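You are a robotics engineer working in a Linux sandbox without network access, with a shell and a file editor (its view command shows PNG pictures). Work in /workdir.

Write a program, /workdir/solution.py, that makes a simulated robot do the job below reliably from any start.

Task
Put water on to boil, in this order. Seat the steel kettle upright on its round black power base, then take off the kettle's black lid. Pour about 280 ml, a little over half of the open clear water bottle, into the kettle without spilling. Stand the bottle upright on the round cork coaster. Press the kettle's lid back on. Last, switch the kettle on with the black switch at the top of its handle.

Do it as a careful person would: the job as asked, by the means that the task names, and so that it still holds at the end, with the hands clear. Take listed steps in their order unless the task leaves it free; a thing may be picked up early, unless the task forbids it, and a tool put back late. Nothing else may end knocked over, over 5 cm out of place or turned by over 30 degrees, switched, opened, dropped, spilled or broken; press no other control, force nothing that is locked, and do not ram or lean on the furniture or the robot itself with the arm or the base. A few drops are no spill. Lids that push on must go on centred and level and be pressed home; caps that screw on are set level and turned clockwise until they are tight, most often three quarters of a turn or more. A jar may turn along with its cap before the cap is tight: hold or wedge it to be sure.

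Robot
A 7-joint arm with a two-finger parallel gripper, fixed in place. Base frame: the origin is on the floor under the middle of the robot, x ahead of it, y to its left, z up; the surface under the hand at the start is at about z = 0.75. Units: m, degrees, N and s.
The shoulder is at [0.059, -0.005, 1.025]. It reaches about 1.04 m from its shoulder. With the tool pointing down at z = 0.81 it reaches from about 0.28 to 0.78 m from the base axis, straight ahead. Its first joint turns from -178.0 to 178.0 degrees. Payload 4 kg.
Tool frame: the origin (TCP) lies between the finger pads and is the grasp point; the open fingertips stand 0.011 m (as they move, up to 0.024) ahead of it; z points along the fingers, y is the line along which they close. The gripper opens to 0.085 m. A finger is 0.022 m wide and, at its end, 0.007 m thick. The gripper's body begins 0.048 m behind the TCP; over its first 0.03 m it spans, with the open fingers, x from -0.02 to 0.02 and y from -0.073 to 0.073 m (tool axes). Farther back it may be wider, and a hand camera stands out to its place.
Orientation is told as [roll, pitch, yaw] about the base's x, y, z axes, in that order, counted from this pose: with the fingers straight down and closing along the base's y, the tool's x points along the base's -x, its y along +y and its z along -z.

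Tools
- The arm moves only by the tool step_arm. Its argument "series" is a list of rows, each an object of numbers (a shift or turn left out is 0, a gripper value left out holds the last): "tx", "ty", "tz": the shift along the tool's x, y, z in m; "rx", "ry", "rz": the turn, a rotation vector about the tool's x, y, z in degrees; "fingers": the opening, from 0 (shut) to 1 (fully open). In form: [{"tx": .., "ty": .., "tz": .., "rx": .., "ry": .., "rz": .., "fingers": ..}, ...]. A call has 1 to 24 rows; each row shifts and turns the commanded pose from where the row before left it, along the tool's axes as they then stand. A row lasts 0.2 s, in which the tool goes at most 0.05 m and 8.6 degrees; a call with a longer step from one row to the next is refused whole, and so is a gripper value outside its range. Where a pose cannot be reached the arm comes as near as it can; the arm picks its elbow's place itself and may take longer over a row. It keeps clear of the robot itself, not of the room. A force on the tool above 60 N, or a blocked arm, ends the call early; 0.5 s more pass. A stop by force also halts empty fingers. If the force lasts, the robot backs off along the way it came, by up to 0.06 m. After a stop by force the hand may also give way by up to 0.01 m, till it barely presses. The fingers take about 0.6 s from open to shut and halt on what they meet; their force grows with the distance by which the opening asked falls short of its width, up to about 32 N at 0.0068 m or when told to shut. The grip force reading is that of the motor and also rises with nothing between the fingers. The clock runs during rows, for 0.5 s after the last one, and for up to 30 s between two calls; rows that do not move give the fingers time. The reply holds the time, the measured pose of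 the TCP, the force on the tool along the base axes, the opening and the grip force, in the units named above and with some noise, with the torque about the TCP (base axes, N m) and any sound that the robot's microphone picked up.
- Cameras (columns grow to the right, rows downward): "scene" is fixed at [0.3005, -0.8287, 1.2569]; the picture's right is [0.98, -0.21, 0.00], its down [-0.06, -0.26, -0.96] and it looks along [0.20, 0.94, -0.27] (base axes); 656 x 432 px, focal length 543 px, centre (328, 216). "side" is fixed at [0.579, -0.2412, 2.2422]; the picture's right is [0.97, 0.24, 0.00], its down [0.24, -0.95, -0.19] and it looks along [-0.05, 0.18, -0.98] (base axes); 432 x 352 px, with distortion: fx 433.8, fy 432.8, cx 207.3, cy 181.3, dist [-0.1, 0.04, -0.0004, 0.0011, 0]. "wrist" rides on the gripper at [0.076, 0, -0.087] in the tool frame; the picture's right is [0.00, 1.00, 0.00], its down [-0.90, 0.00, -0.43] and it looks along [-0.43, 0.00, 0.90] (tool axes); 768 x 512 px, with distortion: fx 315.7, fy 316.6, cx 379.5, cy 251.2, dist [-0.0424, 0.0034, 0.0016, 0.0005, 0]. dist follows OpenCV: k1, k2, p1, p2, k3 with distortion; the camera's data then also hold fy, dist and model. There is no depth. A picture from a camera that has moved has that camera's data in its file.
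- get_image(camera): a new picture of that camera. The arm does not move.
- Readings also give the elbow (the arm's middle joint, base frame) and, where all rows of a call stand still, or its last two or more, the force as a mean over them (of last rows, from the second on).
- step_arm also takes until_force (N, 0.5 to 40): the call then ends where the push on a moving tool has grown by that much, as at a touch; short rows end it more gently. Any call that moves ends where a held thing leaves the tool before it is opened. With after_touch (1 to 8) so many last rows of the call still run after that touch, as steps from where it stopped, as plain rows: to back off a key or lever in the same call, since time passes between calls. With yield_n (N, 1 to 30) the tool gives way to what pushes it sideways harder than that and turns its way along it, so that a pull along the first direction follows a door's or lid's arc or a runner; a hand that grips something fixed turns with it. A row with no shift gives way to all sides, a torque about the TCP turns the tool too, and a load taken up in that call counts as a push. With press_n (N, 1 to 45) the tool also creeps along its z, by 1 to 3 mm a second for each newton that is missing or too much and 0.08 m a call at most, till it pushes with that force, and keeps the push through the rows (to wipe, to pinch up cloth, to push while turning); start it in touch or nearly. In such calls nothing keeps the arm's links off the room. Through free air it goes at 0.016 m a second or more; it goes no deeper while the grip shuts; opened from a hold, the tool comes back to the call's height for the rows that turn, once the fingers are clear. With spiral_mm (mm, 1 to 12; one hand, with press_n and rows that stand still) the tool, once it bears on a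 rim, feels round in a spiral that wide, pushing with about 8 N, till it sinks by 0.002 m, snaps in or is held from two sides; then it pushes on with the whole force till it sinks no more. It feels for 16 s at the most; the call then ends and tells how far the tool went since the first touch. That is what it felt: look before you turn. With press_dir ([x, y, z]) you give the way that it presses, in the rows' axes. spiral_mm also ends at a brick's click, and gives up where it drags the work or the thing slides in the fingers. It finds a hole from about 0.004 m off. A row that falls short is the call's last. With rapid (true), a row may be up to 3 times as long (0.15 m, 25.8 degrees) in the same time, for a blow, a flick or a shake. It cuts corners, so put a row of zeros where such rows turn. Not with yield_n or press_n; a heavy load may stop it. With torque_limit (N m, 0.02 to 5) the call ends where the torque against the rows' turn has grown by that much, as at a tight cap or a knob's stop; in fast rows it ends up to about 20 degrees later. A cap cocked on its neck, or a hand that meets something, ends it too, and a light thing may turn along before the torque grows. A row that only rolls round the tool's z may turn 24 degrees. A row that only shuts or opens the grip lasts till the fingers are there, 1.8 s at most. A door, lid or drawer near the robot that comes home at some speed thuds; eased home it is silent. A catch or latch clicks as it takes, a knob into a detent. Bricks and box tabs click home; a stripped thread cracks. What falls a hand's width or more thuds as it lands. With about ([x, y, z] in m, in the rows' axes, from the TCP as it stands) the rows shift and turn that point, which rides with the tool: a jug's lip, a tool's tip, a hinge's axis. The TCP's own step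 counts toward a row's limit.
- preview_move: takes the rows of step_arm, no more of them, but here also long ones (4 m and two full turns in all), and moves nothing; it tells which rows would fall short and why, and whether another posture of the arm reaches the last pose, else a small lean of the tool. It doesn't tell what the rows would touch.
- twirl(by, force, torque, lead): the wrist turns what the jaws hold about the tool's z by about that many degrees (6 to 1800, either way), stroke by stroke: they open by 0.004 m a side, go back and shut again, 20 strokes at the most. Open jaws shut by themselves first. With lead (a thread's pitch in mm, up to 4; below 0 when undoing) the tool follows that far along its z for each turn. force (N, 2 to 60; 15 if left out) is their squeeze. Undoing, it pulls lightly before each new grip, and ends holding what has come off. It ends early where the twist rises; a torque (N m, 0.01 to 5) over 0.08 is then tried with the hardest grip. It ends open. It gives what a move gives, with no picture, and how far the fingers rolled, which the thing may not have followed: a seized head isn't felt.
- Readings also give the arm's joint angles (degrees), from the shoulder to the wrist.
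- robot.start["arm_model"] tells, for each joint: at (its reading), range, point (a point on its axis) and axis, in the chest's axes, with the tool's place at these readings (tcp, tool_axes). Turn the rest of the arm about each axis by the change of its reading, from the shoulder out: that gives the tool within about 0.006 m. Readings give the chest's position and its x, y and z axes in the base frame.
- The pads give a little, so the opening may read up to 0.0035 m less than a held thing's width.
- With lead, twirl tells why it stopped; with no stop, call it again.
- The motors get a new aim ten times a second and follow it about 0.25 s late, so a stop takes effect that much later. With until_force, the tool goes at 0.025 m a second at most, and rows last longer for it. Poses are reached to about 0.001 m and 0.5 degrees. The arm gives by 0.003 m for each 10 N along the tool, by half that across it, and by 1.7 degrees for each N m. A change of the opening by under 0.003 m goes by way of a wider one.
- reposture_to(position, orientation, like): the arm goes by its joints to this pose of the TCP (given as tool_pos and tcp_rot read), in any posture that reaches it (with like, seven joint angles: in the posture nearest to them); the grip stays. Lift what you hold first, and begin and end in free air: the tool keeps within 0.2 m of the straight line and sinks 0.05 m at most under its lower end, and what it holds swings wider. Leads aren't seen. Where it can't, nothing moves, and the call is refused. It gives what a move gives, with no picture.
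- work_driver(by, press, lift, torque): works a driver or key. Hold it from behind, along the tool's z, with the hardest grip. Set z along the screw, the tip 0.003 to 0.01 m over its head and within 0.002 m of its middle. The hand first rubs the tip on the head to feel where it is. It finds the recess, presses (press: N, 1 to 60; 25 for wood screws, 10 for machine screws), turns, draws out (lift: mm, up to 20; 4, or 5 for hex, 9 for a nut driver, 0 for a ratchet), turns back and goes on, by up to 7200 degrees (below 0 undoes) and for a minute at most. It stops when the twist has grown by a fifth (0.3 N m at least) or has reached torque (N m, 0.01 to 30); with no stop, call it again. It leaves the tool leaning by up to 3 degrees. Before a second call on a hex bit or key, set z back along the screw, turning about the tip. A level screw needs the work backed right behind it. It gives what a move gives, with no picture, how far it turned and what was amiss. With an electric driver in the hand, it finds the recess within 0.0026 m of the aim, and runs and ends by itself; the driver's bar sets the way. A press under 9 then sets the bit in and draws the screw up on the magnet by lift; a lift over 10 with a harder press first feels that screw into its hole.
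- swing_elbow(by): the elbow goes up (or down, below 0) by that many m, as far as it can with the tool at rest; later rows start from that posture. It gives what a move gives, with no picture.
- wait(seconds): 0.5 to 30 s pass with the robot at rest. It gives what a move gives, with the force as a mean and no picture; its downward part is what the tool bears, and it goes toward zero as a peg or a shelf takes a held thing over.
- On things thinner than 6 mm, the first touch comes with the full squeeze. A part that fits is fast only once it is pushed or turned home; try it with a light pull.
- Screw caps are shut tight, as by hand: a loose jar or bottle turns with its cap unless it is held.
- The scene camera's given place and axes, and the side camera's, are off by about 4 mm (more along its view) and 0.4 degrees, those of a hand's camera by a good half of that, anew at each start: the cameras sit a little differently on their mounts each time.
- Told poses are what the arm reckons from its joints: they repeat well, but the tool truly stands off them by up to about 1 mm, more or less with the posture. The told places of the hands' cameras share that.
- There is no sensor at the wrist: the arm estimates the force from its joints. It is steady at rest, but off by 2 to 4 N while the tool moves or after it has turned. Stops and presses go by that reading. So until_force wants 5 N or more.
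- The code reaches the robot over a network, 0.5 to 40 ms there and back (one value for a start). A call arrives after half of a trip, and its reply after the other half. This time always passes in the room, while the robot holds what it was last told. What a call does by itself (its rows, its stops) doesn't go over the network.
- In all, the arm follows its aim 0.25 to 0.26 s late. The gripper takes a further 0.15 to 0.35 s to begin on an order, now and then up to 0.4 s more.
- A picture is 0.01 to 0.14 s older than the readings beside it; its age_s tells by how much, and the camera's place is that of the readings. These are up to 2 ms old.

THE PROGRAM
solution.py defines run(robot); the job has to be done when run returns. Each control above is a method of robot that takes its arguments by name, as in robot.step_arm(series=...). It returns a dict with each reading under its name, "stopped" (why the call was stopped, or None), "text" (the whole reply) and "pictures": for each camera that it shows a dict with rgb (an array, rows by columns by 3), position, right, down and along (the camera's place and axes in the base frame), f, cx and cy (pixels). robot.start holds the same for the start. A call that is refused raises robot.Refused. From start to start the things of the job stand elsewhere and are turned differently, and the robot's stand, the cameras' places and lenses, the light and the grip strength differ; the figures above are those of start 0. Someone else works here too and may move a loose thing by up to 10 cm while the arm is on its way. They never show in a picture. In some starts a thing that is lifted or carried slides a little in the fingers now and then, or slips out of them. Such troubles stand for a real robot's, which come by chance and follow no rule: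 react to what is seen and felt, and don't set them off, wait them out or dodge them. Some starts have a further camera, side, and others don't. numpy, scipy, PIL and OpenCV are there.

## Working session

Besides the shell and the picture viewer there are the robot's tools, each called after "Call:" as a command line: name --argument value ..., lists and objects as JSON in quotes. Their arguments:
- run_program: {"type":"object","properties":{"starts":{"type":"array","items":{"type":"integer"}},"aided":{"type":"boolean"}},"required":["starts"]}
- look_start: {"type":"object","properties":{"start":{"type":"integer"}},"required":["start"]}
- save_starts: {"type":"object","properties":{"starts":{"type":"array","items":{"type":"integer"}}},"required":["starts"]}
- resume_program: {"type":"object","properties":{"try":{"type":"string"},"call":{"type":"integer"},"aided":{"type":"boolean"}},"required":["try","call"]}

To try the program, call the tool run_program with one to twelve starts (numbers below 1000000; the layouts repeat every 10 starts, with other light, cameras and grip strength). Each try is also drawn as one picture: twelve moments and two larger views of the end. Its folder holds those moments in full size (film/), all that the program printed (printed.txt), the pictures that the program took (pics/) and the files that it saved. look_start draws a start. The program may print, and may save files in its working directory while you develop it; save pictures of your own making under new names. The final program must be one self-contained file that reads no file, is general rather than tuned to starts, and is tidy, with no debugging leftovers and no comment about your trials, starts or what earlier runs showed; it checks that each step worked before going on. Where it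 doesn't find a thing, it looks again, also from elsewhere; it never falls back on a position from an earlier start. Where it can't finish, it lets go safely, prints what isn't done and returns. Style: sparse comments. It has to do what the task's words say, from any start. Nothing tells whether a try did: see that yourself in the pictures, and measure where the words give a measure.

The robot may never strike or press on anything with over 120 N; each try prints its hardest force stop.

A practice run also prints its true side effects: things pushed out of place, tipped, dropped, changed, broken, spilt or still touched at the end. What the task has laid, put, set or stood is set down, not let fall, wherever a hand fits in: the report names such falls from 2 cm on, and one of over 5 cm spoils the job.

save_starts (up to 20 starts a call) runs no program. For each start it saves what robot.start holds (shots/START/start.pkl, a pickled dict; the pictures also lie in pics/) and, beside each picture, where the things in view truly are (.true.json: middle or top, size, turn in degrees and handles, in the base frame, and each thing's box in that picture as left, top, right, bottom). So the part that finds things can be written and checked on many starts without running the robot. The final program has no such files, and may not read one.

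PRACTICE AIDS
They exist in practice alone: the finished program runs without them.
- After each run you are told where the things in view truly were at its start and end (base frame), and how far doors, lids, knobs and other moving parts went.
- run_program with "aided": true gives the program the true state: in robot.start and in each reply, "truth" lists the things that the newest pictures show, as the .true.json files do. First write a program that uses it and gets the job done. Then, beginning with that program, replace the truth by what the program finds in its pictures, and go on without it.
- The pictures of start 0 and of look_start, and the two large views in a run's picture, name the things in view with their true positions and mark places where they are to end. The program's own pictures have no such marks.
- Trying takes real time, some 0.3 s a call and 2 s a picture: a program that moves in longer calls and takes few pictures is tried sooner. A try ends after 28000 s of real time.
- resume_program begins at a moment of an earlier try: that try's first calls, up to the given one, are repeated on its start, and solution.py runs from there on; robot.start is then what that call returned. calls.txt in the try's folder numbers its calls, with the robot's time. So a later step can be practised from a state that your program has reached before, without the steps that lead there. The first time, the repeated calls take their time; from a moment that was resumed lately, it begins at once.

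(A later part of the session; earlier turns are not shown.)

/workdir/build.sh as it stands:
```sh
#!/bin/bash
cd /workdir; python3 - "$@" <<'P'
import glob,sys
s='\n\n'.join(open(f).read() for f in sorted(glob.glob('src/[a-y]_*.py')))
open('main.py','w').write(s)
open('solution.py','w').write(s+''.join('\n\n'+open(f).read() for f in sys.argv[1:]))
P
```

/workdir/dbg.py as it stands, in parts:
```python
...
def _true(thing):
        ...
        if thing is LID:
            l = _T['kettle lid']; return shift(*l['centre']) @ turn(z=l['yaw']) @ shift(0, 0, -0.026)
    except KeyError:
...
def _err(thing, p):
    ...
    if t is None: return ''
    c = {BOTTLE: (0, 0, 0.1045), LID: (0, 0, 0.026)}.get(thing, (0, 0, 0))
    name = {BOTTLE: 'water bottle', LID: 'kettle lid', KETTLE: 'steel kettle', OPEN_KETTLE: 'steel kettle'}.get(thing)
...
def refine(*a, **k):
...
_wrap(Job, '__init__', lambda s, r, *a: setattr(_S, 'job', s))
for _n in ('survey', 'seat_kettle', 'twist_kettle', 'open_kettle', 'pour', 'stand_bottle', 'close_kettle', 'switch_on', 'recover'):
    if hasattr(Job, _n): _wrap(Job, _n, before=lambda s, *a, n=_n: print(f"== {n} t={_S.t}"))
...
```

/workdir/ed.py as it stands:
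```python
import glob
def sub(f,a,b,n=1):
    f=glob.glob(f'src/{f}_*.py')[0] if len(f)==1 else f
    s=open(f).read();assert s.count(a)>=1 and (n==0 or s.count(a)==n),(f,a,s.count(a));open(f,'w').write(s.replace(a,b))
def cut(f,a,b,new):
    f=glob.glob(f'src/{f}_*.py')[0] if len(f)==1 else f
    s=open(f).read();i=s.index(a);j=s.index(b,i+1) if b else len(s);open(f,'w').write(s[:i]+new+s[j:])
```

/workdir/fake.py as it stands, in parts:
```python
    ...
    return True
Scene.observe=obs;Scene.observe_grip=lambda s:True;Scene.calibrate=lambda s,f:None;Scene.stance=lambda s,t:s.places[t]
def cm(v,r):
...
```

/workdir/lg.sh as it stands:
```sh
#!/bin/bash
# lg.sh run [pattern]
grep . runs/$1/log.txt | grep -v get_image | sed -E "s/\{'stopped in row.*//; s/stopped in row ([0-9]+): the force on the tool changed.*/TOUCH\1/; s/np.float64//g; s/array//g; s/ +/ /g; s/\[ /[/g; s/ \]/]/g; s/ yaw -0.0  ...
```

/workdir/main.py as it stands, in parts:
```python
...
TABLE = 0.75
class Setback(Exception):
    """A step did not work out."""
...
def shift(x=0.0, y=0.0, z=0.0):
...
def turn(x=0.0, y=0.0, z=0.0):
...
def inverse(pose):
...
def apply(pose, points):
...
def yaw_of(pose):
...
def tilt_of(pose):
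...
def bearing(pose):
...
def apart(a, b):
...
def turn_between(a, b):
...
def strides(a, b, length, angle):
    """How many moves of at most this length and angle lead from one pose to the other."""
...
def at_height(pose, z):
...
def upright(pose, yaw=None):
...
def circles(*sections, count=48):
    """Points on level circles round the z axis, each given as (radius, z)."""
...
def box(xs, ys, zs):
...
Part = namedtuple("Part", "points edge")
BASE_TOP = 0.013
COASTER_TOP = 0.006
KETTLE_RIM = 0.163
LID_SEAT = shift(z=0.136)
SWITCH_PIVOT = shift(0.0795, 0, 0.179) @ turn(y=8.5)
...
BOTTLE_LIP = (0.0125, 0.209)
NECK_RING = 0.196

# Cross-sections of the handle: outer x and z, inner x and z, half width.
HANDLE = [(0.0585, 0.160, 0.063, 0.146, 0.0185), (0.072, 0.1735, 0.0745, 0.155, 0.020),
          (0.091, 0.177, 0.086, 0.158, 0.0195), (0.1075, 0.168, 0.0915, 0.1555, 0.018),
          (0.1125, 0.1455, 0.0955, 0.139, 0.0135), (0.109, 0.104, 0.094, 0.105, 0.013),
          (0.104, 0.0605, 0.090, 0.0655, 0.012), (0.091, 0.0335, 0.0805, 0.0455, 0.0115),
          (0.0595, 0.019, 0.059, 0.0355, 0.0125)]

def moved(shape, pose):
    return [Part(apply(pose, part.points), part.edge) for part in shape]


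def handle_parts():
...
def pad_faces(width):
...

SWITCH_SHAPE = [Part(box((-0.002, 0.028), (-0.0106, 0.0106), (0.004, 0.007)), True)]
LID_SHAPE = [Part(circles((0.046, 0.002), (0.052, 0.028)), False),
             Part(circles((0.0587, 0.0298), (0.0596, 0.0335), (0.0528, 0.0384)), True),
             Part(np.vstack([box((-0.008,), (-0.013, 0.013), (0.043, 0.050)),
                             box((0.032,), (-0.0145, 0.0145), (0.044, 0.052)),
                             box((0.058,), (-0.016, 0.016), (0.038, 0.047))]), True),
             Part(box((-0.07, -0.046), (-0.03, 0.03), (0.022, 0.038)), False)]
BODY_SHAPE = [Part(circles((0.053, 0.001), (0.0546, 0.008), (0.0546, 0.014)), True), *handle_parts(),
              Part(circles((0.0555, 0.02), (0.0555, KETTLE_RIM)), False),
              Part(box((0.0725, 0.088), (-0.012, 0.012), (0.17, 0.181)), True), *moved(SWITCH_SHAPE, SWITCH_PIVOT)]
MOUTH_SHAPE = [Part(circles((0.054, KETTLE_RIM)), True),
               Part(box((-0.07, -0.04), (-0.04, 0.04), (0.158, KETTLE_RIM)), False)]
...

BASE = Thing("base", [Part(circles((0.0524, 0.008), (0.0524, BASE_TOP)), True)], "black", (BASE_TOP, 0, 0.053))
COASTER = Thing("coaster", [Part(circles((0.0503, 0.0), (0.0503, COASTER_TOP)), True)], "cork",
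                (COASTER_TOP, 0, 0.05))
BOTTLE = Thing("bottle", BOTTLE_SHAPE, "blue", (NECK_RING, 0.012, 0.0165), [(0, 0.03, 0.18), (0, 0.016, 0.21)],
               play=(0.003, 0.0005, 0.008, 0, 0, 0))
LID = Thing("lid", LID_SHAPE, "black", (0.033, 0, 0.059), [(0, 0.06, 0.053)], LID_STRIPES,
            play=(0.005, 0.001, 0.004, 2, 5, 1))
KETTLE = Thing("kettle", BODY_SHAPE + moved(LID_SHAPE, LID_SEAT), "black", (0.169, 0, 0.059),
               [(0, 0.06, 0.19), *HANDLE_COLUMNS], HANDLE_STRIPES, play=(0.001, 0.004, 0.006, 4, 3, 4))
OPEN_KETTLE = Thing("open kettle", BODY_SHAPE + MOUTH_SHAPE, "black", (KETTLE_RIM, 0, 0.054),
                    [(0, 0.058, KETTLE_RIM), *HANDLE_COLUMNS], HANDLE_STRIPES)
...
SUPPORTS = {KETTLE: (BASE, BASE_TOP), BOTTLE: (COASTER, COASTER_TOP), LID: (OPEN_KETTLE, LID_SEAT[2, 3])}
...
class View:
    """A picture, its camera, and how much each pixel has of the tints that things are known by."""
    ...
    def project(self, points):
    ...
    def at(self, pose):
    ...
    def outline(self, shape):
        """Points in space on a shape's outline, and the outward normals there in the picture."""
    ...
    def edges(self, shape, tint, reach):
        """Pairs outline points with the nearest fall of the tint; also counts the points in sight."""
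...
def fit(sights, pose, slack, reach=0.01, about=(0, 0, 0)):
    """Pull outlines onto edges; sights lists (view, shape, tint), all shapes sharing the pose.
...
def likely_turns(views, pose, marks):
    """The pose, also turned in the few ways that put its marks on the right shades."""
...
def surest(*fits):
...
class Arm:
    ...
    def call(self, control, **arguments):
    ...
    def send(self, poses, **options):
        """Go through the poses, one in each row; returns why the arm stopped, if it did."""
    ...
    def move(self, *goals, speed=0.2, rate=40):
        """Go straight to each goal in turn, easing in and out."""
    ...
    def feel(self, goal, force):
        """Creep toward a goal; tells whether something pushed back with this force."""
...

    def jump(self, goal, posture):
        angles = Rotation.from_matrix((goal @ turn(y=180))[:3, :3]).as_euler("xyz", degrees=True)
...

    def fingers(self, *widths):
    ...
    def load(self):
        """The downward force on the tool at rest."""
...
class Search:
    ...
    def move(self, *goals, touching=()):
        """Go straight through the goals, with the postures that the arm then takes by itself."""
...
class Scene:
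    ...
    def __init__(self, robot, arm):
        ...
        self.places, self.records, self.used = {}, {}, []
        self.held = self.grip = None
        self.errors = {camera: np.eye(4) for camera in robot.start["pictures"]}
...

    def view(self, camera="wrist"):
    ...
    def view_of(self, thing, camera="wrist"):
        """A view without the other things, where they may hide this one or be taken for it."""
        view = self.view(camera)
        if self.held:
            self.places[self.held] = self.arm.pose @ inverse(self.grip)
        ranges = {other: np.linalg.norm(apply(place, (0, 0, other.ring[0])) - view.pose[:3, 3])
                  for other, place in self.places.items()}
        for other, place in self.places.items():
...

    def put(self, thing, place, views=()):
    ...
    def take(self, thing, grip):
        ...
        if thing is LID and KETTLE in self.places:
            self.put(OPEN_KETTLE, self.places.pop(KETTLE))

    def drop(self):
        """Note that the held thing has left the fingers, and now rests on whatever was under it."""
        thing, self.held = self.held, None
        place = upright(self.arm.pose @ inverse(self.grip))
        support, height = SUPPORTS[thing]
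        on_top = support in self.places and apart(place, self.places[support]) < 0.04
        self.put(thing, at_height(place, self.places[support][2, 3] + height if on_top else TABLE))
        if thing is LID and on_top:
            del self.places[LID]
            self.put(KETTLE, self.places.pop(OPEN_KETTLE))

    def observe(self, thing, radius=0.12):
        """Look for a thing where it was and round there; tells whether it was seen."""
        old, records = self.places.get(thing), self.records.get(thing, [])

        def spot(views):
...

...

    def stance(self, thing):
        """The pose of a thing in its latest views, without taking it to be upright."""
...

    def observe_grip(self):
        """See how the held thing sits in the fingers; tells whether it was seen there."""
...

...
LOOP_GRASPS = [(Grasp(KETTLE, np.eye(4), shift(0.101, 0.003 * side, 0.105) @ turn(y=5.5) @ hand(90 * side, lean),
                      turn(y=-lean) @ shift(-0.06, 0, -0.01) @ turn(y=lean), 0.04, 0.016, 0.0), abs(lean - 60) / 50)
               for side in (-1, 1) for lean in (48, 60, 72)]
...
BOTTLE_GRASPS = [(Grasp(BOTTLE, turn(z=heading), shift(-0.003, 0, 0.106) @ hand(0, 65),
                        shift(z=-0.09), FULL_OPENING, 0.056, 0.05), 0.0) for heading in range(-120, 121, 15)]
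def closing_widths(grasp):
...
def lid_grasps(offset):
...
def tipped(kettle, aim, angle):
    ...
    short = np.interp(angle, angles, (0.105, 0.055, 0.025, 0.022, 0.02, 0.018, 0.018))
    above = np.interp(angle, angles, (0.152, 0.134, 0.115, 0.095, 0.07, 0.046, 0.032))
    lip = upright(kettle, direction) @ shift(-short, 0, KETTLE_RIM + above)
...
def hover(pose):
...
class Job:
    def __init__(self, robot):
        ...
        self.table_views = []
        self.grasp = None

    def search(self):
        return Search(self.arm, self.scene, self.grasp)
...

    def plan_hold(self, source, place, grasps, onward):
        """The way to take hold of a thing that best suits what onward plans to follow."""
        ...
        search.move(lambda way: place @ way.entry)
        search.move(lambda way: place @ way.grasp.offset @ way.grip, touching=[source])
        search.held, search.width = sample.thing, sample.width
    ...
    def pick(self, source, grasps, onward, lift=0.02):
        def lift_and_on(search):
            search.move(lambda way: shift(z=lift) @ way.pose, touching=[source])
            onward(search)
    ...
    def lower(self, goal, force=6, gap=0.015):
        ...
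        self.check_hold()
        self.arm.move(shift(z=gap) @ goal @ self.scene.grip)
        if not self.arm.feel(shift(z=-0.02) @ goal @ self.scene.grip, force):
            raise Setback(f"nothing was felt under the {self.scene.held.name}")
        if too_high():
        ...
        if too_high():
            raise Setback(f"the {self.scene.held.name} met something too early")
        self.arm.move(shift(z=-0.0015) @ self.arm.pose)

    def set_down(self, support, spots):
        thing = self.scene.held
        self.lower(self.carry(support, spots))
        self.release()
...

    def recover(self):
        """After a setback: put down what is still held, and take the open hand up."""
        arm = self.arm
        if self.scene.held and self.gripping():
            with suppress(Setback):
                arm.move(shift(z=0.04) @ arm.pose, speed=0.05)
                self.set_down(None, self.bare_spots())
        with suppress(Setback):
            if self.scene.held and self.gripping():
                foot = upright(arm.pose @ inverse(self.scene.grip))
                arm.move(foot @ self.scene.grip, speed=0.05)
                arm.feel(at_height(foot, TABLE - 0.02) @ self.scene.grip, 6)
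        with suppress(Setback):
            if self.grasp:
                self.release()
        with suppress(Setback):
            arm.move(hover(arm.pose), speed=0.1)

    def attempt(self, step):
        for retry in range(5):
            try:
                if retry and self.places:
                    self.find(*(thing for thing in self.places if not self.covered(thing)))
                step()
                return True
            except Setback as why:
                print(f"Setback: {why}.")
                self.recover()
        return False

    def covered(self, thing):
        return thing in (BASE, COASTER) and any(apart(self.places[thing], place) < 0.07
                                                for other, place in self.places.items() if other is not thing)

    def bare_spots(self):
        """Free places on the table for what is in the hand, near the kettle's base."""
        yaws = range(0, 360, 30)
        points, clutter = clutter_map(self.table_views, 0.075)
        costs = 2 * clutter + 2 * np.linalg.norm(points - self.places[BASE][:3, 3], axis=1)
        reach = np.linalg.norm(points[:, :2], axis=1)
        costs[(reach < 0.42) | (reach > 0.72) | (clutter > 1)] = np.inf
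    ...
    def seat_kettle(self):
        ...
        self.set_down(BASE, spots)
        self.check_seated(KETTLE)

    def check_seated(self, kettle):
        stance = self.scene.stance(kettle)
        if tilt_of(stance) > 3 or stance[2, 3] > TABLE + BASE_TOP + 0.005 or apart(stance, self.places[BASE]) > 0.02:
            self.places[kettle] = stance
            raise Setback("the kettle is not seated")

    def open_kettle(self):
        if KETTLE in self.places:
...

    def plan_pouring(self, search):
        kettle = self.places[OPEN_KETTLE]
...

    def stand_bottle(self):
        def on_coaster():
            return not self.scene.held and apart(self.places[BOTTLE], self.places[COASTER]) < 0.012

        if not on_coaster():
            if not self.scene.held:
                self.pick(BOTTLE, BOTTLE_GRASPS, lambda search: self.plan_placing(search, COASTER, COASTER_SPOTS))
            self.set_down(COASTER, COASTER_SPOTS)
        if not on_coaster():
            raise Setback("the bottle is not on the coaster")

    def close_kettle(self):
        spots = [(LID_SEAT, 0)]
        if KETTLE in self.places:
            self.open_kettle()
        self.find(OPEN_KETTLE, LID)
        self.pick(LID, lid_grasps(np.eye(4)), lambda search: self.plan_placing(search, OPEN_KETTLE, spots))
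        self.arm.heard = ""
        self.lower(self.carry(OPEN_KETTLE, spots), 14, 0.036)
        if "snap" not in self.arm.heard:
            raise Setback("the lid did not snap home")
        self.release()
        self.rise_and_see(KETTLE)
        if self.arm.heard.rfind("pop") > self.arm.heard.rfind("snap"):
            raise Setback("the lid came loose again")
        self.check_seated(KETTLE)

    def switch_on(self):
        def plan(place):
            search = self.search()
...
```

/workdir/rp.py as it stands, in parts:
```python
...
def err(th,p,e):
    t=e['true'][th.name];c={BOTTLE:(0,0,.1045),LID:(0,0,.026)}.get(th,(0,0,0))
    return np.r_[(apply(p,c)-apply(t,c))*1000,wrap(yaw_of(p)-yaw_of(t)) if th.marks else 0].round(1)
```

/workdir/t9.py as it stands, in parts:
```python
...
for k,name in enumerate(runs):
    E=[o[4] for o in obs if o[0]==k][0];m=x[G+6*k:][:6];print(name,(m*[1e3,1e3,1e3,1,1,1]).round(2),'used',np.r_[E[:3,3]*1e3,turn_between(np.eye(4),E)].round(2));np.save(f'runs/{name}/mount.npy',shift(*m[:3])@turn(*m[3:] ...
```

```bash
cd /workdir && cat > ba.py <<'P'
from rp import *
from scipy.spatial import cKDTree
runs=sys.argv[1:]
P=dict(br=.0524,bz0=.008,cr=.0503,cz0=0.0,rr=.0155,rz0=.194,rz1=.198,mr=.054,mh=.163,mdx=0,
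 f0r=.053,f0z=.001,f1r=.0546,f1z=.008,f2z=.014,fdx=0,l0r=.0587,l0z=.0298,l1r=.0596,l1z=.0335,l2r=.0528,l2z=.0384,ldx=0,lsy=0,lz=0,
 r0x=-.008,r0w=.013,r0z=.05,r1x=.032,r1w=.0145,r1z=.052,r2x=.058,r2w=.016,r2z=.047,s0=-.002,s1=.028,sw=.0106,sz=.007,st=.004,hx=.0725,hw=.012,hz=.181)
for i,h in enumerate(HANDLE):
    for k,v in enumerate(h): P[f'H{i}_{k}']=v
names=list(P);G=len(P);x0=np.array(list(P.values()),float);x=x0.copy();sg=np.full(G,.0012)
def shapes(x):
    d=SimpleNamespace(**dict(zip(names,x)));main.HANDLE=x[-45:].reshape(9,5)
    lid=[LID_SHAPE[0],Part(circles((d.l0r,d.l0z),(d.l1r,d.l1z),(d.l2r,d.l2z))*[1,1+d.lsy/.06,1]+[d.ldx,0,0],True),
      Part(np.vstack([box((d.r0x,),(-d.r0w,d.r0w),(.043,d.r0z)),box((d.r1x,),(-d.r1w,d.r1w),(.044,d.r1z)),box((d.r2x,),(-d.r2w,d.r2w),(.038,d.r2z))]),True),LID_SHAPE[3]]
    body=[Part(circles((d.f0r,d.f0z),(d.f1r,d.f1z),(d.f1r,d.f2z))+[d.fdx,0,0],True),*handle_parts(),BODY_SHAPE[-3],Part(box((d.hx,.088),(-d.hw,d.hw),(.17,d.hz)),True),*moved([Part(box((d.s0,d.s1),(-d.sw,d.sw),(d.st,d.sz)),True)],SWITCH_PIVOT)]
    return {BASE:[Part(circles((d.br,d.bz0),(d.br,.013)),True)],COASTER:[Part(circles((d.cr,d.cz0),(d.cr,.006)),True)],BOTTLE:[Part(circles((d.rr,d.rz0),(d.rr,d.rz1)),True)],
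     KETTLE:body+moved(lid,LID_SEAT),LID:moved(lid,shift(z=d.lz)),OPEN_KETTLE:body+[Part(circles((d.mr,d.mh))+[d.mdx,0,0],True),MOUTH_SHAPE[1]],None:pad_faces(0.085)}
def E6(m): return shift(*m[:3])@turn(*m[3:])
MS=np.array([.003]*3+[.3]*3);M=[]
for name in runs:
    E=Run(name).log[-1]['errors']['wrist'];M.append(np.r_[E[:3,3],turn_between(np.eye(4),E)])
M=np.array(M);N=G+6*len(runs)
for it,reach in enumerate((.003,.002,.0015)):
    S=shapes(x);SD=[shapes(x+.1*sg*e) for e in np.eye(G)]
    dep={th:[i for i in range(G) if any(not np.array_equal(a.points,b.points) for a,b in zip(S[th],SD[i][th]))] for th in S}
    A=np.eye(N);b=np.r_[(x-x0)/sg,(M/MS).ravel()];allr={}
    for k,name in enumerate(runs):
        r=Run(name);es=[e for e in r.log if e['kind']=='observe' or e['thing']=='kettle']+[{'thing':None,'n':0},{'thing':None,'n':1}]
        for e in es:
            if e['thing'] is None: th=None;r.n=e['n'];v=View(r.pic());T=v.told@inverse(NOM);v=v.at(v.told@E6(M[k]));ns=np.array([.0002]*3+[.05]*3)
            else:
                th=TH[e['thing']];T=e['true'][th.name]
                if T is None or tilt_of(T)>(10 if e['held']=='kettle' else .5) or (th in(LID,KETTLE) and e['T'].get('kettle lid',{}).get('tilt',0)>(10 if e['held'] else 0)): continue
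                e={**e,'errors':{**e['errors'],'wrist':E6(M[k])}};v=r.job(e).scene.view_of(th)
                if th is BOTTLE: T=T@shift(z=.0005)
                if th is LID: T=at_height(shift(*e['T']['kettle lid']['centre'])@turn(z=yaw_of(T))@shift(-.0024),TABLE)
                ns=np.array([.0008]*3+[.2,.2,.4])*(4 if e['held']==th.name else 1)
            f=fit([(v,S[th],th.tint if th else 'black')],T,ns,.004,(0,0,.1))
            if f.share<.55 or f.count<15: continue
            D=inverse(T)@f.pose;u=np.r_[D[:3,3],turn_between(np.eye(4),D)]
            ed=v.edges(moved(S[th],f.pose),th.tint if th else 'black',reach)[2]
            def res(sh,u,dm=np.zeros(6)):
                w=v.at(v.told@E6(M[k]+dm));p,n=w.outline(moved(sh,T@E6(u)));uv=w.project(p);i=cKDTree(uv).query(ed)[1];return ((uv[i]-ed)*n[i]).sum(1)
            r0=res(S[th],u);J=np.zeros((len(r0),N+6));I=np.eye(6)
            for i in dep[th]: J[:,i]=res(SD[i][th],u)-r0
            for i in range(6): J[:,G+6*k+i]=res(S[th],u,.1*MS*I[i])-r0;J[:,N+i]=res(S[th],u+.1*ns*I[i])-r0
            J/=.1;ppm=v.focal[0]/np.linalg.norm(apply(T,(0,0,th.ring[0] if th else 0))-v.pose[:3,3])*.001
            ok=abs(J[:,:G]).max(1)<4*ppm;J,r0=J[ok],r0[ok];s=.5+.2*ppm
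            w=.15/s**2/(1+(r0/s)**2);H=(J.T*w)@J;g_=(J.T*w)@r0;H[N:,N:]+=I;g_[N:]+=u/ns
            K=H[:N,N:]@np.linalg.inv(H[N:,N:]);A+=H[:N,:N]-K@H[N:,:N];b+=g_[:N]-K@g_[N:];allr.setdefault(e['thing'],[]).append(f.share)
    s=-np.linalg.solve(A,b);x+=1.3*s[:G]*sg;M+=s[G:].reshape(-1,6)*MS
    print(it,{k:(len(v),round(np.mean(v),3)) for k,v in allr.items()},flush=True)
print({n:round(float(v),4) for n,v,o in zip(names[:-45],x,x0)});print(x[-45:].reshape(9,5).round(4).tolist())
for k,name in enumerate(runs):
    E=Run(name).log[-1]['errors']['wrist'];print(name,((np.r_[E[:3,3],turn_between(np.eye(4),E)]-M[k])*[1e3,1e3,1e3,1,1,1]).round(2));np.save(f'runs/{name}/mount.npy',E6(M[k]))
P
time python3 ba.py 013_start{1,3,4,5,6,8} 014_start10{0,1,2,3,4,6,7,8,9} | sed 's/np.float64//g'
```

```text
Still running in the background as job /tmp/bash_jobs.1000/1b65a1ef485a (pid 4128).
```

```bash
cat /tmp/bash_jobs.1000/1b65a1ef485a/stdout; tail -5 /tmp/bash_jobs.1000/1b65a1ef485a/stderr
```

```text
0 {'kettle': (266, (0.882)), 'base': (16, (0.926)), 'bottle': (85, (0.973)), 'open kettle': (86, (0.876)), 'lid': (73, (0.974)), None: (30, (0.738)), 'coaster': (18, (0.997))}
1 {'kettle': (266, (0.902)), 'base': (16, (0.934)), 'bottle': (87, (0.991)), 'open kettle': (86, (0.9)), 'lid': (73, (0.979)), None: (30, (0.729)), 'coaster': (18, (0.997))}
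2 {'kettle': (266, (0.909)), 'base': (16, (0.932)), 'bottle': (87, (0.994)), 'open kettle': (86, (0.908)), 'lid': (73, (0.982)), None: (30, (0.724)), 'coaster': (18, (0.997))}
{'br': 0.0524, 'bz0': 0.0093, 'cr': 0.0503, 'cz0': 0.0007, 'rr': 0.0155, 'rz0': 0.1953, 'rz1': 0.1994, 'mr': 0.0541, 'mh': 0.1646, 'mdx': 0.0002, 'f0r': 0.0539, 'f0z': 0.0007, 'f1r': 0.0545, 'f1z': 0.0079, 'f2z': 0.0139, 'fdx': -0.0, 'l0r': 0.0589, 'l0z': 0.0299, 'l1r': 0.0593, 'l1z': 0.0335, 'l2r': 0.0524, 'l2z': 0.0386, 'ldx': 0.0, 'lsy': -0.0001, 'lz': 0.0, 'r0x': -0.008, 'r0w': 0.0129, 'r0z': 0.05, 'r1x': 0.0325, 'r1w': 0.0145, 'r1z': 0.0518, 'r2x': 0.0583, 'r2w': 0.0157, 'r2z': 0.0467, 's0': -0.0019, 's1': 0.0279, 'sw': 0.0105, 'sz': 0.0066, 'st': 0.0038, 'hx': 0.073, 'hw': 0.012, 'hz': 0.1806}
[[0.0572, 0.1622, 0.0631, 0.1471, 0.0187], [0.0719, 0.1745, 0.0747, 0.1543, 0.0192], [0.0913, 0.1773, 0.0859, 0.1578, 0.0194], [0.1079, 0.1677, 0.0912, 0.1556, 0.018], [0.1115, 0.1462, 0.0954, 0.1384, 0.0148], [0.1086, 0.1039, 0.0941, 0.105, 0.0131], [0.1033, 0.0613, 0.0899, 0.0646, 0.0123], [0.0907, 0.0355, 0.0802, 0.0453, 0.0119], [0.0593, 0.0193, 0.0593, 0.0345, 0.0129]]
013_start1 [-0.04 -0.2   1.02 -0.13  0.09  0.13]
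013_start3 [-0.62 -0.39  0.41 -0.04 -0.01 -0.22]
013_start4 [ 0.26 -0.12  0.02  0.05  0.01  0.32]
013_start5 [-0.61 -0.51 -0.51  0.08  0.03 -0.05]
013_start6 [-0.38  0.17  0.9  -0.03  0.06  0.24]
013_start8 [-0.4   0.63  0.89 -0.07 -0.01 -0.19]
014_start100 [-0.26  0.11  0.54 -0.05  0.    0.26]
014_start101 [-0.45 -0.06 -0.93 -0.05 -0.   -0.26]
014_start102 [ 0.01 -0.31  0.   -0.03  0.07  0.14]
014_start103 [-0.39  0.04 -1.14  0.08  0.03  0.27]
014_start104 [-0.19 -0.05 -0.31  0.02  0.01  0.08]
014_start106 [-0.27 -0.46  0.34 -0.04  0.02  0.07]
014_start107 [-0.02 -0.17  0.97 -0.17  0.06  0.  ]
014_start108 [-0.31  0.41  0.52  0.05 -0.11 -0.31]
014_start109 [-0.44 -0.32 -0.15 -0.02 -0.   -0.3 ]

real	14m42.202s
user	16m32.911s
sys	0m3.949s
```

```bash
cd /workdir && python3 - <<'P'
from ed import *
sub('b','(0.0524, 0.008), (0.0524, BASE_TOP)','(0.0524, 0.0093), (0.0524, BASE_TOP)')
sub('b','KETTLE_RIM = 0.163','KETTLE_RIM = 0.165')
sub('b','(0.0555, KETTLE_RIM)','(0.0555, KETTLE_RIM - 0.002)')
sub('g','(0.152, 0.134, 0.115, 0.095, 0.07, 0.046, 0.032)','(0.15, 0.132, 0.113, 0.093, 0.068, 0.044, 0.03)')
sub('b','NECK_RING = 0.196','NECK_RING = 0.1973')
sub('b','(0.0503, 0.0), ','(0.0503, 0.0007), ')
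sub('b','(0.053, 0.001), (0.0546, 0.008), (0.0546, 0.014)','(0.0539, 0.0007), (0.0545, 0.008), (0.0545, 0.014)')
sub('b','(0.0587, 0.0298), (0.0596, 0.0335), (0.0528, 0.0384)','(0.0589, 0.0299), (0.0593, 0.0335), (0.0524, 0.0386)')
sub('b','(-0.0106, 0.0106), (0.004, 0.007)','(-0.0105, 0.0105), (0.0038, 0.0066)')
sub('b','(0.0725, 0.088), (-0.012, 0.012), (0.17, 0.181)','(0.073, 0.088), (-0.012, 0.012), (0.17, 0.1806)')
cut('b','HANDLE = [(','\n\n\ndef moved','''HANDLE = [(0.0572, 0.1622, 0.0631, 0.1471, 0.0187), (0.0719, 0.1745, 0.0747, 0.1543, 0.0192),
          (0.0913, 0.1773, 0.0859, 0.1578, 0.0194), (0.1079, 0.1677, 0.0912, 0.1556, 0.0180),
          (0.1115, 0.1462, 0.0954, 0.1384, 0.0148), (0.1086, 0.1039, 0.0941, 0.1050, 0.0131),
          (0.1033, 0.0613, 0.0899, 0.0646, 0.0123), (0.0907, 0.0355, 0.0802, 0.0453, 0.0119),
          (0.0593, 0.0193, 0.0593, 0.0345, 0.0129)]''')
sub('dbg.py','shift(0, 0, -0.026)','shift(-0.0024, 0, -0.026)')
sub('dbg.py','LID: (0, 0, 0.026)','LID: (0.0024, 0, 0.026)')
sub('rp.py','LID:(0,0,.026)','LID:(.0024,0,.026)')
P
./build.sh dbg.py; python3 - <<'P'
from rp import *
for d in sorted(glob.glob('runs/01[34]*')):
    r=Run(d[5:]);a=[e for e in r.log if e['kind']=='grip' and e['thing']=='lid']
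    b=[e for e in a[1:] if abs(e['true']['lid'][2,3]-.945)<.006 and apart(e['true']['lid'],e['true']['kettle'])<.02]
    if not b: continue
    def g(e):
        j=r.job(e);j.scene.observe_grip();return j.scene.grip
    a,b=a[0],b[0];T=inverse(b['true']['kettle']);f=lambda p:np.r_[(T@p)[:2,3]*1000,yaw_of(T@p)].round(1)
    print(d[5:],'moved',f(a['true']['kettle']),'closed est',f(a['places']['open kettle']),'in hand',f(a['tool']@inverse(g(a))),'used',f(b['places']['open kettle']))
P
```

```text
013_start1 moved [-0.  0. -0.] closed est [-0.9  2.9 -0.8] in hand [-1.3  3.9 -0.7] used [-0.1  1.7  0.5]
013_start3 moved [0. 0. 0.] closed est [-0.9 -2.3  1.3] in hand [-1.2 -2.6  1.8] used [ -0.7 -13.2  16.3]
013_start4 moved [ 0. -0. -0.] closed est [-0.1 -0.5 -0.8] in hand [-0.5 -0.6 -0.7] used [-1.5 -0.7  1. ]
013_start5 moved [0. 0. 0.] closed est [-1.2 -0.3 -0.6] in hand [-1.3 -1.7 -0.4] used [-1.4 -0.7 -0.8]
013_start6 moved [0. 0. 0.] closed est [-1.   0.6 -0.4] in hand [-1.5 -0.  -0.5] used [ 0.2  1.6 -0.7]
013_start8 moved [ 0.  0. -0.] closed est [ 1.6 -1.   0.1] in hand [ 3.7 -0.3 -0.1] used [ 1.3 -1.4  0.7]
014_start101 moved [ 0.  0. -0.] closed est [ 0.9 -0.7  0. ] in hand [ 1.5 -1.9  0. ] used [ 0.8 -3.   0.7]
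014_start102 moved [0. 0. 0.] closed est [-1.3  0.6 -0.2] in hand [-1.1  1.6  0.2] used [-3.4  0.9  0.6]
014_start103 moved [ 0. -0. -0.] closed est [-2.9 -0.4  0.4] in hand [-2.9 -1.   0.5] used [-1.3 -1.3  0.2]
014_start104 moved [ 0. -0.  0.] closed est [-0.5 -0.8 -0.5] in hand [ 0.3 -1.  -0.7] used [-0.7 -1.  -0.4]
014_start106 moved [ 0.  0. -0.] closed est [ 0.4  0.5 -0.6] in hand [-0.3 -0.4 -0.4] used [ 0.4  0.3 -0.5]
014_start107 moved [ 0.  0. -0.] closed est [-2.  -0.7 -0.4] in hand [-0.3 -2.5 -0.5] used [-1.3 -1.2 -0.3]
014_start108 moved [-0.  0. -0.] closed est [ 0.1 -0.5 -0. ] in hand [ 0.8 -0.3  0. ] used [-1.2 -2.7  1.2]
014_start109 moved [0. 0. 0.] closed est [-1.1 -1.6  0.6] in hand [-3.  -2.7  0.5] used [ 0.1 -1.3 -0. ]
```

```bash
cd /workdir && python3 - <<'P'
from ed import *
sub('d','''    def jump(self, goal, posture):''','''    def press_in(self, force):
        """Press straight down, feeling round in a small spiral."""
        self.call(self.robot.step_arm, series=[{}] * 8, press_n=force, spiral_mm=4,
                  press_dir=(-self.pose[2, :3]).tolist())

    def jump(self, goal, posture):''')
cut('f','    def drop(self)','    def observe(self','''    def drop(self):
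        """Note that the held thing has left the fingers, and now rests on whatever was under it."""
        thing, self.held = self.held, None
        self.put(thing, at_height(upright(self.arm.pose @ inverse(self.grip)), TABLE))
        if self.over_seat(thing):
            self.put(thing, at_height(self.places[thing], self.seat(thing)[2, 3]))

    def seat(self, thing):
        support, height = SUPPORTS[thing]
        return shift(z=height) @ self.places[support]

    def over_seat(self, thing, within=0.05):
        return thing is not self.held and apart(self.places[thing], self.seat(thing)) < within

''')
sub('f','''        view = self.view(camera)
        if self.held:
''','''        view = self.view(camera)
        if thing is LID and self.over_seat(LID):
            return view
        if self.held:
''')
cut('f','    def stance','    def observe_grip','''    def stance(self, thing, *guesses):
        """The pose of a thing in its latest views, without taking it to be upright."""
        views, slack, middle = self.records[thing], (0.01, 0.01, 0.01, 8, 8, 4), (0, 0, thing.ring[0])
        found = surest(*(refine(views, thing, guess, slack, 0.015, middle) for guess in (self.places[thing], *guesses)))
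        if not found:
            raise Setback(f"the {thing.name} was not seen clearly")
        return found.pose

''')
cut('g','    def recover(self)','    def bare_spots','''    def recover(self):
        """After a setback: put down what is still held, and take the open hand up."""
        arm, scene = self.arm, self.scene
        self.astray = scene.held or self.astray
        with suppress(Setback):
            if scene.held and self.gripping():
                arm.move(shift(z=0.04) @ arm.pose, speed=0.05)
                self.set_down(None, self.bare_spots())
        with suppress(Setback):
            if scene.held and self.gripping():
                arm.feel(at_height(arm.pose @ inverse(scene.grip), TABLE - 0.02) @ scene.grip, 6)
        with suppress(Setback):
            if self.grasp:
                self.release()
        with suppress(Setback):
            arm.move(hover(arm.pose), speed=0.1)

    def find_astray(self, thing):
        """Find a thing that has fallen or was badly set down: on the table, or askew on its seat."""
        scene, seat = self.scene, self.scene.seat(thing)
        scene.put(thing, at_height(upright(self.places[thing]), TABLE))
        with suppress(Setback):
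            self.find(thing)
            if not scene.over_seat(thing, 0.05 + thing.ring[2]):
                return
        if thing is BOTTLE:
            scene.put(thing, at_height(self.places[thing], seat[2, 3]))
            return self.find(thing)
        views = []
        for aside in (-12, 12):
            self.go_to_lookout(bearing(seat) + aside, max(0.45, apart(seat, np.eye(4)) - 0.1))
            views.append(scene.view())
        level = upright(seat, yaw_of(self.places[thing]))
        scene.put(thing, level if thing is LID else at_height(self.places[thing], seat[2, 3]), views)
        cocked = [level @ turn(z=side) @ shift(0.018, 0, 0.014) @ turn(y=-22) @ turn(z=-side)
                  for side in range(0, 360, 45) if thing is LID]
        guesses = [guess for pose in [level, *cocked] for guess in likely_turns(views, pose, thing.marks)[:3]]
        scene.put(thing, scene.stance(thing, *guesses), views)

    def attempt(self, step):
        for _ in range(6):
            try:
                if self.astray:
                    self.find_astray(self.astray)
                    self.astray = None
                step()
                return True
            except Setback as why:
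                print(f"Setback: {why}.")
                self.recover()
        return False

''')
sub('g','''        self.grasp = None

    def search''','''        self.grasp = self.astray = self.lid_home = None

    def search''')
sub('g','''            self.places[kettle] = stance
''','''            self.astray = kettle
''')
sub('g','def check_seated(self, kettle):','def check_seated(self):')
sub('g','self.scene.stance(kettle)','self.scene.stance(KETTLE)')
sub('g','self.astray = kettle','self.astray = KETTLE')
sub('g','self.check_seated(KETTLE)','self.check_seated()',0)
sub('g','''way.grasp.offset @ way.grip, touching=[source])''','''way.grasp.offset @ way.grip, touching=self.stack(source))''')
sub('g','''shift(z=lift) @ way.pose, touching=[source])''','''shift(z=lift) @ way.pose, touching=self.stack(source))''')
sub('g','''    def plan_hold(self''','''    def stack(self, thing):
        return [other for other, place in self.places.items() if apart(place, self.places[thing]) < 0.05]

    def plan_hold(self''')
cut('g','    def open_kettle','    def plan_pouring','''    def pick_lid(self, support, spots):
        def onward(search):
            self.plan_placing(search, support, spots)

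        if KETTLE in self.places:
            self.pick(KETTLE, lid_grasps(LID_SEAT), onward, 0.07)
        else:
            self.pick(LID, lid_grasps(np.eye(4)), onward, 0.07)

    def open_kettle(self):
        if KETTLE in self.places or self.scene.over_seat(LID):
            self.go_to_lookout(bearing(self.places[BASE]), 0.5)
            self.table_views = [self.scene.view()]
            spots = self.bare_spots()
            self.pick_lid(None, spots)
            self.set_down(None, spots)
        self.find(OPEN_KETTLE, BOTTLE, COASTER)

''')
sub('g','self.grasp = self.astray = self.lid_home = None','self.grasp = self.astray = None')
sub('f','''            self.put(OPEN_KETTLE, self.places.pop(KETTLE))
''','''            self.put(OPEN_KETTLE, self.places.pop(KETTLE))
            self.lid_home = self.seat(LID)
''')
sub('f','self.held = self.grip = None','self.held = self.grip = self.lid_home = None')
cut('g','    def stand_bottle','    def switch_on','''    def stand_bottle(self):
        if not self.scene.over_seat(BOTTLE, 0.012):
            if not self.scene.held:
                self.pick(BOTTLE, BOTTLE_GRASPS, lambda search: self.plan_placing(search, COASTER, COASTER_SPOTS))
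            self.set_down(COASTER, COASTER_SPOTS)
        if not self.scene.over_seat(BOTTLE, 0.012):
            raise Setback("the bottle is not on the coaster")

    def close_kettle(self):
        arm, scene, spots = self.arm, self.scene, [(LID_SEAT, 0)]
        if LID in self.places and not scene.over_seat(LID):
            self.find(OPEN_KETTLE, LID)
        self.pick_lid(KETTLE if KETTLE in self.places else OPEN_KETTLE, spots)
        goal = self.carry(OPEN_KETTLE, spots)
        arm.heard = ""
        self.lower(scene.lid_home if strides(goal, scene.lid_home, 0.006, 5) < 1 else goal, 14, 0.036)
        if "snap" not in arm.heard:
            arm.press_in(16)
        if "snap" not in arm.heard:
            raise Setback("the lid did not snap home")
        self.release()
        del self.places[LID]
        scene.put(KETTLE, self.places.pop(OPEN_KETTLE))
        self.rise_and_see(KETTLE)
        if arm.heard.rfind("pop") > arm.heard.rfind("snap"):
            raise Setback("the lid came loose again")
        self.check_seated()

''')
sub('g','''        self.arm.move(shift(z=-0.0015) @ self.arm.pose)
''','')
sub('fake.py','Scene.stance=lambda s,t:s.places[t]','Scene.stance=lambda s,t,*a:s.places[t]')
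sub('dbg.py',"'recover')","'recover', 'find_astray')")
P
cat > e1.py <<'P'
def exp(job, robot):
    arm = job.arm
    top = arm.pose.copy()
    arm.move(shift(z=-0.010) @ top, speed=0.02)
    p = arm.pose
    arm.send([shift(z=-0.0008*(i+1)) @ p for i in range(24)], until_force=5)
    arm.load()
    for w in closing_widths(job.grasp)[-2::-1]: arm.fingers(w)
P
python3 mkexp.py 014_start103 26 e1.py;  ./lg.sh 014_start103 'grip k|^ #2[3-9] '
```

```text
 grip kettle [1v 0.79/118 1v 0.87/132] slid [-1.1 2.2 0.4] rot [-0.4 0.6 -0.4] tilt 0.6 ERR [0.2 1. 1.1] dyaw -0.6 tt 0
 grip kettle [1v 0.83/139 1v 0.92/156] slid [-1.3 2.4 0.1] rot [-0.6 0.4 -0.4] tilt 0.2 ERR [0.4 0.3 1.6] dyaw -0.2 tt 1
 grip kettle [1v 0.84/164 1v 0.88/173] slid [-1.3 3.4 -0.1] rot [-0.5 -0.1 -2.4] tilt 0.9 ERR [-0. 1.6 0.2] dyaw -0.4 tt 2
 #24 t40.5 step6 p[0.6287 0.1401 0.893] F[0.6 -0.2 -3.5] w0.0149/35 q[-37 50 -48 104 152 -17 -81] 
 grip kettle [1v 0.87/172 1v 0.87/174] slid [-1. 3.3 0.1] rot [-0.4 -0.2 -2.3] tilt 0.5 ERR [-0.9 1.4 -0.2] dyaw -0.6 tt 1
 #26 t41.8 step3 p[0.6291 0.139 0.8826] F[0.6 -0.1 -4.7] w0.0149/35 q[-36 50 -47 104 148 -16 -76] 
 #27 t44.6 step18 p[0.6285 0.1391 0.8672] F[0.4 -0.4 -3.7] w0.0149/35 q[-37 53 -48 106 147 -12 -73] TOUCH11
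 #28 t45.7 step3 p[0.6287 0.1387 0.8673] F[-0.8 -0.3 0.] w0.0149/35 q[-37 53 -48 105 147 -13 -73] 
 #29 t48.5 step6 p[0.6284 0.1388 0.867] F[-2.3 -0.3 -0.4] w0.0404/0 q[-37 54 -49 106 147 -12 -72] , heard: pop}
```

Call:
resume_program --try "014_start103" --call 26 --aided true

```text
start 103: the program ran to its end; ended at 56 s after 13 calls; force stops 0; side effects: kettle is still touched; picture: runs/016_start103/film.png
truly, at the start (base frame, m): steel kettle middle [0.56, 0.127, 0.839], turned 90.0 degrees; kettle base top [0.714, 0.091, 0.763], turned 166.0 degrees; water bottle middle [0.645, -0.14, 0.854], turned -72.0 degrees; coaster top [0.442, -0.242, 0.756], turned -70.0 degrees; kettle switch middle [0.56, 0.193, 0.93], turned to 0.0 degrees (shut 0.0, open 14.0); kettle lid middle [0.56, 0.102, 0.912], turned 90.0 degrees
truly, at the end (base frame, m): steel kettle middle [0.695, 0.099, 0.853], turned 154.0 degrees; water bottle middle [0.645, -0.14, 0.854], turned -72.0 degrees; coaster top [0.442, -0.242, 0.756], turned -70.0 degrees; kettle switch middle [0.637, 0.128, 0.944], turned to 0.0 degrees (shut 0.0, open 14.0); kettle lid middle [0.721, 0.089, 0.924], turned 154.0 degrees; kettle base middle [0.714, 0.091, 0.761], turned -117.0 degrees; white tray middle [0.726, 0.379, 0.758], turned -88.0 degrees; face cloth middle [0.724, 0.392, 0.764], its own corners [[0.589, 0.346, 0.773], [0.591, 0.437, 0.773], [0.853, 0.436, 0.77], [0.85, 0.344, 0.767]], 36% lying open; kettle cord middle [0.84, -0.086, 0.769]; bottle cap middle [0.64, -0.26, 0.757], turned -90.0 degrees; coaster middle [0.442, -0.242, 0.753], turned -70.0 degrees
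truly, parts that move: kettle switch turns from 0 (shut) to 14 (open) degrees: 0 at the start, 0 to 0 on the way, 0 at the end
END t 56.1 calls 13 switch 0.0
```

```bash
cd /workdir && sed -i 's/s\/observe\/obs\/;/s\/observe\/obs\/; '"'"'"${Q:-s\/ q\\[[^]]*\\]\/\/}"'"'"';/' lg.sh; cat > lg.sh <<'P'
#!/bin/bash
# lg.sh run [pattern]; Q=1 keeps joints
grep . runs/$1/log.txt | grep -v get_image | sed -E "s/\{'stopped in row.*//; s/stopped in row ([0-9]+): the force on the tool changed.*/TOUCH\1/; s/np.float64//g; s/array//g; s/ +/ /g; s/\[ /[/g; s/ \]/]/g; s/ yaw -0.0 tilt 0.0//; s/ tilt 0.0//; s/truetilt/tt/; s/observe/obs/; s/ True//; s/\{?.mean force.?: \[[^]]*\]//; s/'//g; s/\b0\././g" | ( [ -z "$Q" ] && sed -E 's/ q\[[^]]*\]//; s/posture: \([^)]*\)//' || cat ) | grep -E "${2:-.}" | cut -c1-${W:-150}
P
./lg.sh 016_start103
```

```text
 #1 t42.8 wait0 p[.6289 .1391 .883] F[.9 -.1 -4.4] w0.0149/35 
 #5 t44.6 step5 p[.6287 .139 .8728] F[.6 -.6 -4.5] w0.0149/35 T[.693 .103 .857]/151/1 
 #6 t47.5 step24 p[.6285 .1384 .8675] F[-.4 .4 -3.4] w0.0149/34 T[.693 .103 .853]/151/1 TOUCH12
 #7 t48.5 wait0 p[.6286 .1383 .8676] F[-.7 .2 -4.] w0.0149/35 T[.693 .102 .853]/151/1 
 #8 t49.7 step1 p[.6294 .1384 .8676] F[.3 -.1 .2] w0.0149/3 T[.693 .102 .852]/152/1 pop 
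 #9 t51.3 step1 p[.6294 .1385 .8676] F[.6 .5 .2] w0.0180/0 T[.694 .101 .852]/152/0 
 #10 t52.5 step1 p[.6293 .1385 .8676] F[.3 .6 .4] w0.0208/0 T[.694 .101 .852]/152/0 
 #11 t53.8 step1 p[.6294 .1385 .8676] F[.3 .5 .5] w0.0248/0 T[.694 .101 .852]/152/0 
 #12 t55.0 step1 p[.6291 .1387 .8675] F[-.5 .8 -.8] w0.0281/0 T[.694 .101 .852]/152/0 
 #13 t56.1 step1 p[.6288 .1388 .8673] F[-1. .8 -.6] w0.0396/0 T[.695 .099 .853]/154/0 
END t 56.1 calls 13 switch .0
```

```bash
cd /workdir && python3 - <<'P'
from ed import *
sub('g','turn(y=lean), 0.04, 0.016, 0.0), abs(lean - 60) / 50)','turn(y=lean), 0.033, 0.016, 0.0),\n                abs(lean - 60) / 50)')
sub('g','''        self.arm.move(shift(z=gap) @ goal @ self.scene.grip)
''','''        self.arm.move(shift(z=gap) @ goal @ self.scene.grip)
        hanging = self.arm.load()
''')
sub('g','''met something too early")
''','''met something too early")
        for _ in range(4):
            if hanging - self.arm.load() > 3.5:
                break
            self.arm.move(shift(z=-0.001) @ self.arm.pose)
''')
P
cat > e1.py <<'P'
def exp(job, robot):
    job.table_views = [job.scene.view()]
    job.scene.lid_home = job.scene.seat(LID)
    job.recover()
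    job.attempt(job.close_kettle) and job.attempt(job.switch_on)
P
python3 mkexp.py 014_start105 145 e1.py
```

```text
(no output)
```

Call:
resume_program --try "014_start105" --call 145 --aided true

```text
start 105: the program ran to its end; ended at 552 s after 313 calls; force stops 0; side effects: none; picture: runs/017_start105/film.png
truly, at the start (base frame, m): steel kettle middle [0.545, 0.243, 0.839], turned 151.0 degrees; kettle base top [0.805, -0.001, 0.763], turned 5.0 degrees; water bottle middle [0.771, -0.349, 0.854], turned 27.0 degrees; coaster top [0.389, -0.191, 0.756], turned -153.0 degrees; kettle switch middle [0.487, 0.275, 0.93], turned to 0.0 degrees (shut 0.0, open 14.0)
truly, at the end (base frame, m): steel kettle middle [0.777, 0.003, 0.852], turned 165.0 degrees; water bottle middle [0.39, -0.187, 0.86], turned -35.0 degrees; coaster top [0.389, -0.191, 0.756], turned -153.0 degrees; kettle switch middle [0.713, 0.02, 0.943], turned to -0.0 degrees (shut 0.0, open 14.0); mug middle [0.565, -0.35, 0.797], turned -125.0 degrees
truly, parts that move: kettle switch turns from 0 (shut) to 14 (open) degrees: 0 at the start, 0 to 0 on the way, -0 at the end
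Setback: the lid was not where it had been seen.
Setback: the lid was not where it had been seen.
Setback: the lid was not where it had been seen.
Setback: the lid was not where it had been seen.
Setback: the lid was not where it had been seen.
Setback: the lid was not where it had been seen.
END t 551.9 calls 313 switch -0.0
```

```bash
cd /workdir && ./lg.sh 017_start105 '^[^ ]|^ [^#]|snap|pop|TOUCH' | sed '/switch_on/q' | head -40
```

```text
== recover t=251.3
== find_astray t=257.2
 plan cost .18 of 7 cpu .0 {}
 obs lid False [1v .22/13 ..22.. 3v .13/17] [.8062 -.0055 .75] yaw 165.6 ERR [-1.1 10.1 -162.] dyaw -7.4 tt 28
 plan cost .09 of 8 cpu .0 {}
 obs lid False [1v .18/10 ..17.. 3v .12/16] [.8062 -.0055 .75] yaw 165.6 ERR [-1.1 10.1 -162.] dyaw -7.4 tt 28
 plan cost .24 of 8 cpu .0 {}
 obs lid False [1v .35/22 ..17.. 3v .20/28] [.8062 -.0055 .75] yaw 165.6 ERR [-1.1 10.1 -162.] dyaw -7.4 tt 28
 plan cost .08 of 8 cpu .0 {}
 obs lid False [1v .00/0 ..16.. 3v .09/13] [.8062 -.0055 .75] yaw 165.6 ERR [-1.1 10.1 -162.] dyaw -7.4 tt 28
 plan cost 2.03 of 5 cpu .0 {}
 obs lid False [1v .28/15 ..22.. 3v .23/30] [.8062 -.0055 .75] yaw 165.6 ERR [-1.1 10.1 -162.] dyaw -7.4 tt 28
 plan cost 1.13 of 8 cpu .0 {}
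 plan cost .08 of 8 cpu .0 {}
 stance lid [2v .67/120 ..28.. 2v .60/101] [.8113 -.0205 .9189] yaw -162.5 tilt 19.1 ERR [-1. .5 5.2] dyaw 24.5 tt 28
== close_kettle t=279.7
 plan cost 1.10 of 22 cpu .1 {grasp: 180/22, , height: .865, spot: [. . .136]}
 obs lid False [1v .49/59 ..12.. 3v .34/75] [.8113 -.0205 .9189] yaw -162.5 tilt 19.1 ERR [-1. .5 5.2] dyaw 24.5 tt 28
 plan cost .12 of 7 cpu .0 {}
 obs lid False [1v .54/43 ..22.. 3v .19/31] [.8113 -.0205 .9189] yaw -162.5 tilt 19.1 ERR [-1. .5 5.2] dyaw 24.5 tt 28
 plan cost .09 of 8 cpu .0 {}
 obs lid [1v .59/54 ..17.. 3v .63/179] [.8113 -.0204 .9189] yaw -162.7 tilt 19.1 ERR [-1.1 .6 5.2] dyaw 24.3 tt 28
 plan cost 1.16 of 22 cpu .1 {grasp: 180/35, , height: .865, spot: [. . .136]}
 obs lid [1v .62/74 ..17.. 3v .55/167] [.8117 -.0198 .9188] yaw -161.3 tilt 19.1 ERR [-.6 1.2 5.1] dyaw 25.7 tt 28
 obs lid False [1v .49/65 ..22.. 3v .30/61] [.8117 -.0198 .9188] yaw -161.3 tilt 19.1 ERR [-.6 1.2 5.1] dyaw 25.7 tt 28
 plan cost .09 of 7 cpu .0 {}
 obs lid False [1v .57/46 ..12.. 3v .30/48] [.8117 -.0198 .9188] yaw -161.3 tilt 19.1 ERR [-.6 1.2 5.1] dyaw 25.7 tt 28
 plan cost .09 of 8 cpu .0 {}
 obs lid [1v .59/54 ..17.. 3v .49/148] [.8117 -.0198 .9188] yaw -161.4 tilt 19.1 ERR [-.7 1.1 5.1] dyaw 25.6 tt 28
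 plan cost 1.15 of 22 cpu .1 {grasp: 180/35, , height: .865, spot: [. . .136]}
 obs lid [1v .59/69 ..17.. 3v .56/184] [.8121 -.0197 .9188] yaw -163.2 tilt 19.1 ERR [-.3 1.3 5.2] dyaw 23.8 tt 28
 obs lid False [1v .46/59 ..17.. 3v .28/59] [.8121 -.0197 .9188] yaw -163.2 tilt 19.1 ERR [-.3 1.3 5.2] dyaw 23.8 tt 28
 plan cost .09 of 7 cpu .0 {}
 obs lid False [1v .55/44 ..12.. 3v .31/51] [.8121 -.0197 .9188] yaw -163.2 tilt 19.1 ERR [-.3 1.3 5.2] dyaw 23.8 tt 28
 plan cost .09 of 8 cpu .0 {}
 obs lid [1v .59/54 ..17.. 3v .48/145] [.8117 -.0199 .9188] yaw -163.0 tilt 19.1 ERR [-.7 1.1 5.1] dyaw 24.0 tt 28
 plan cost 1.16 of 22 cpu .1 {grasp: 180/35, , height: .865, spot: [. . .136]}
 obs lid [1v .61/71 ..17.. 3v .56/181] [.812 -.0197 .9188] yaw -163.5 tilt 19.1 ERR [-.4 1.3 5.1] dyaw 23.5 tt 28
 obs lid False [1v .47/61 ..17.. 3v .31/63] [.812 -.0197 .9188] yaw -163.5 tilt 19.1 ERR [-.4 1.3 5.1] dyaw 23.5 tt 28
 plan cost .09 of 7 cpu .0 {}
```

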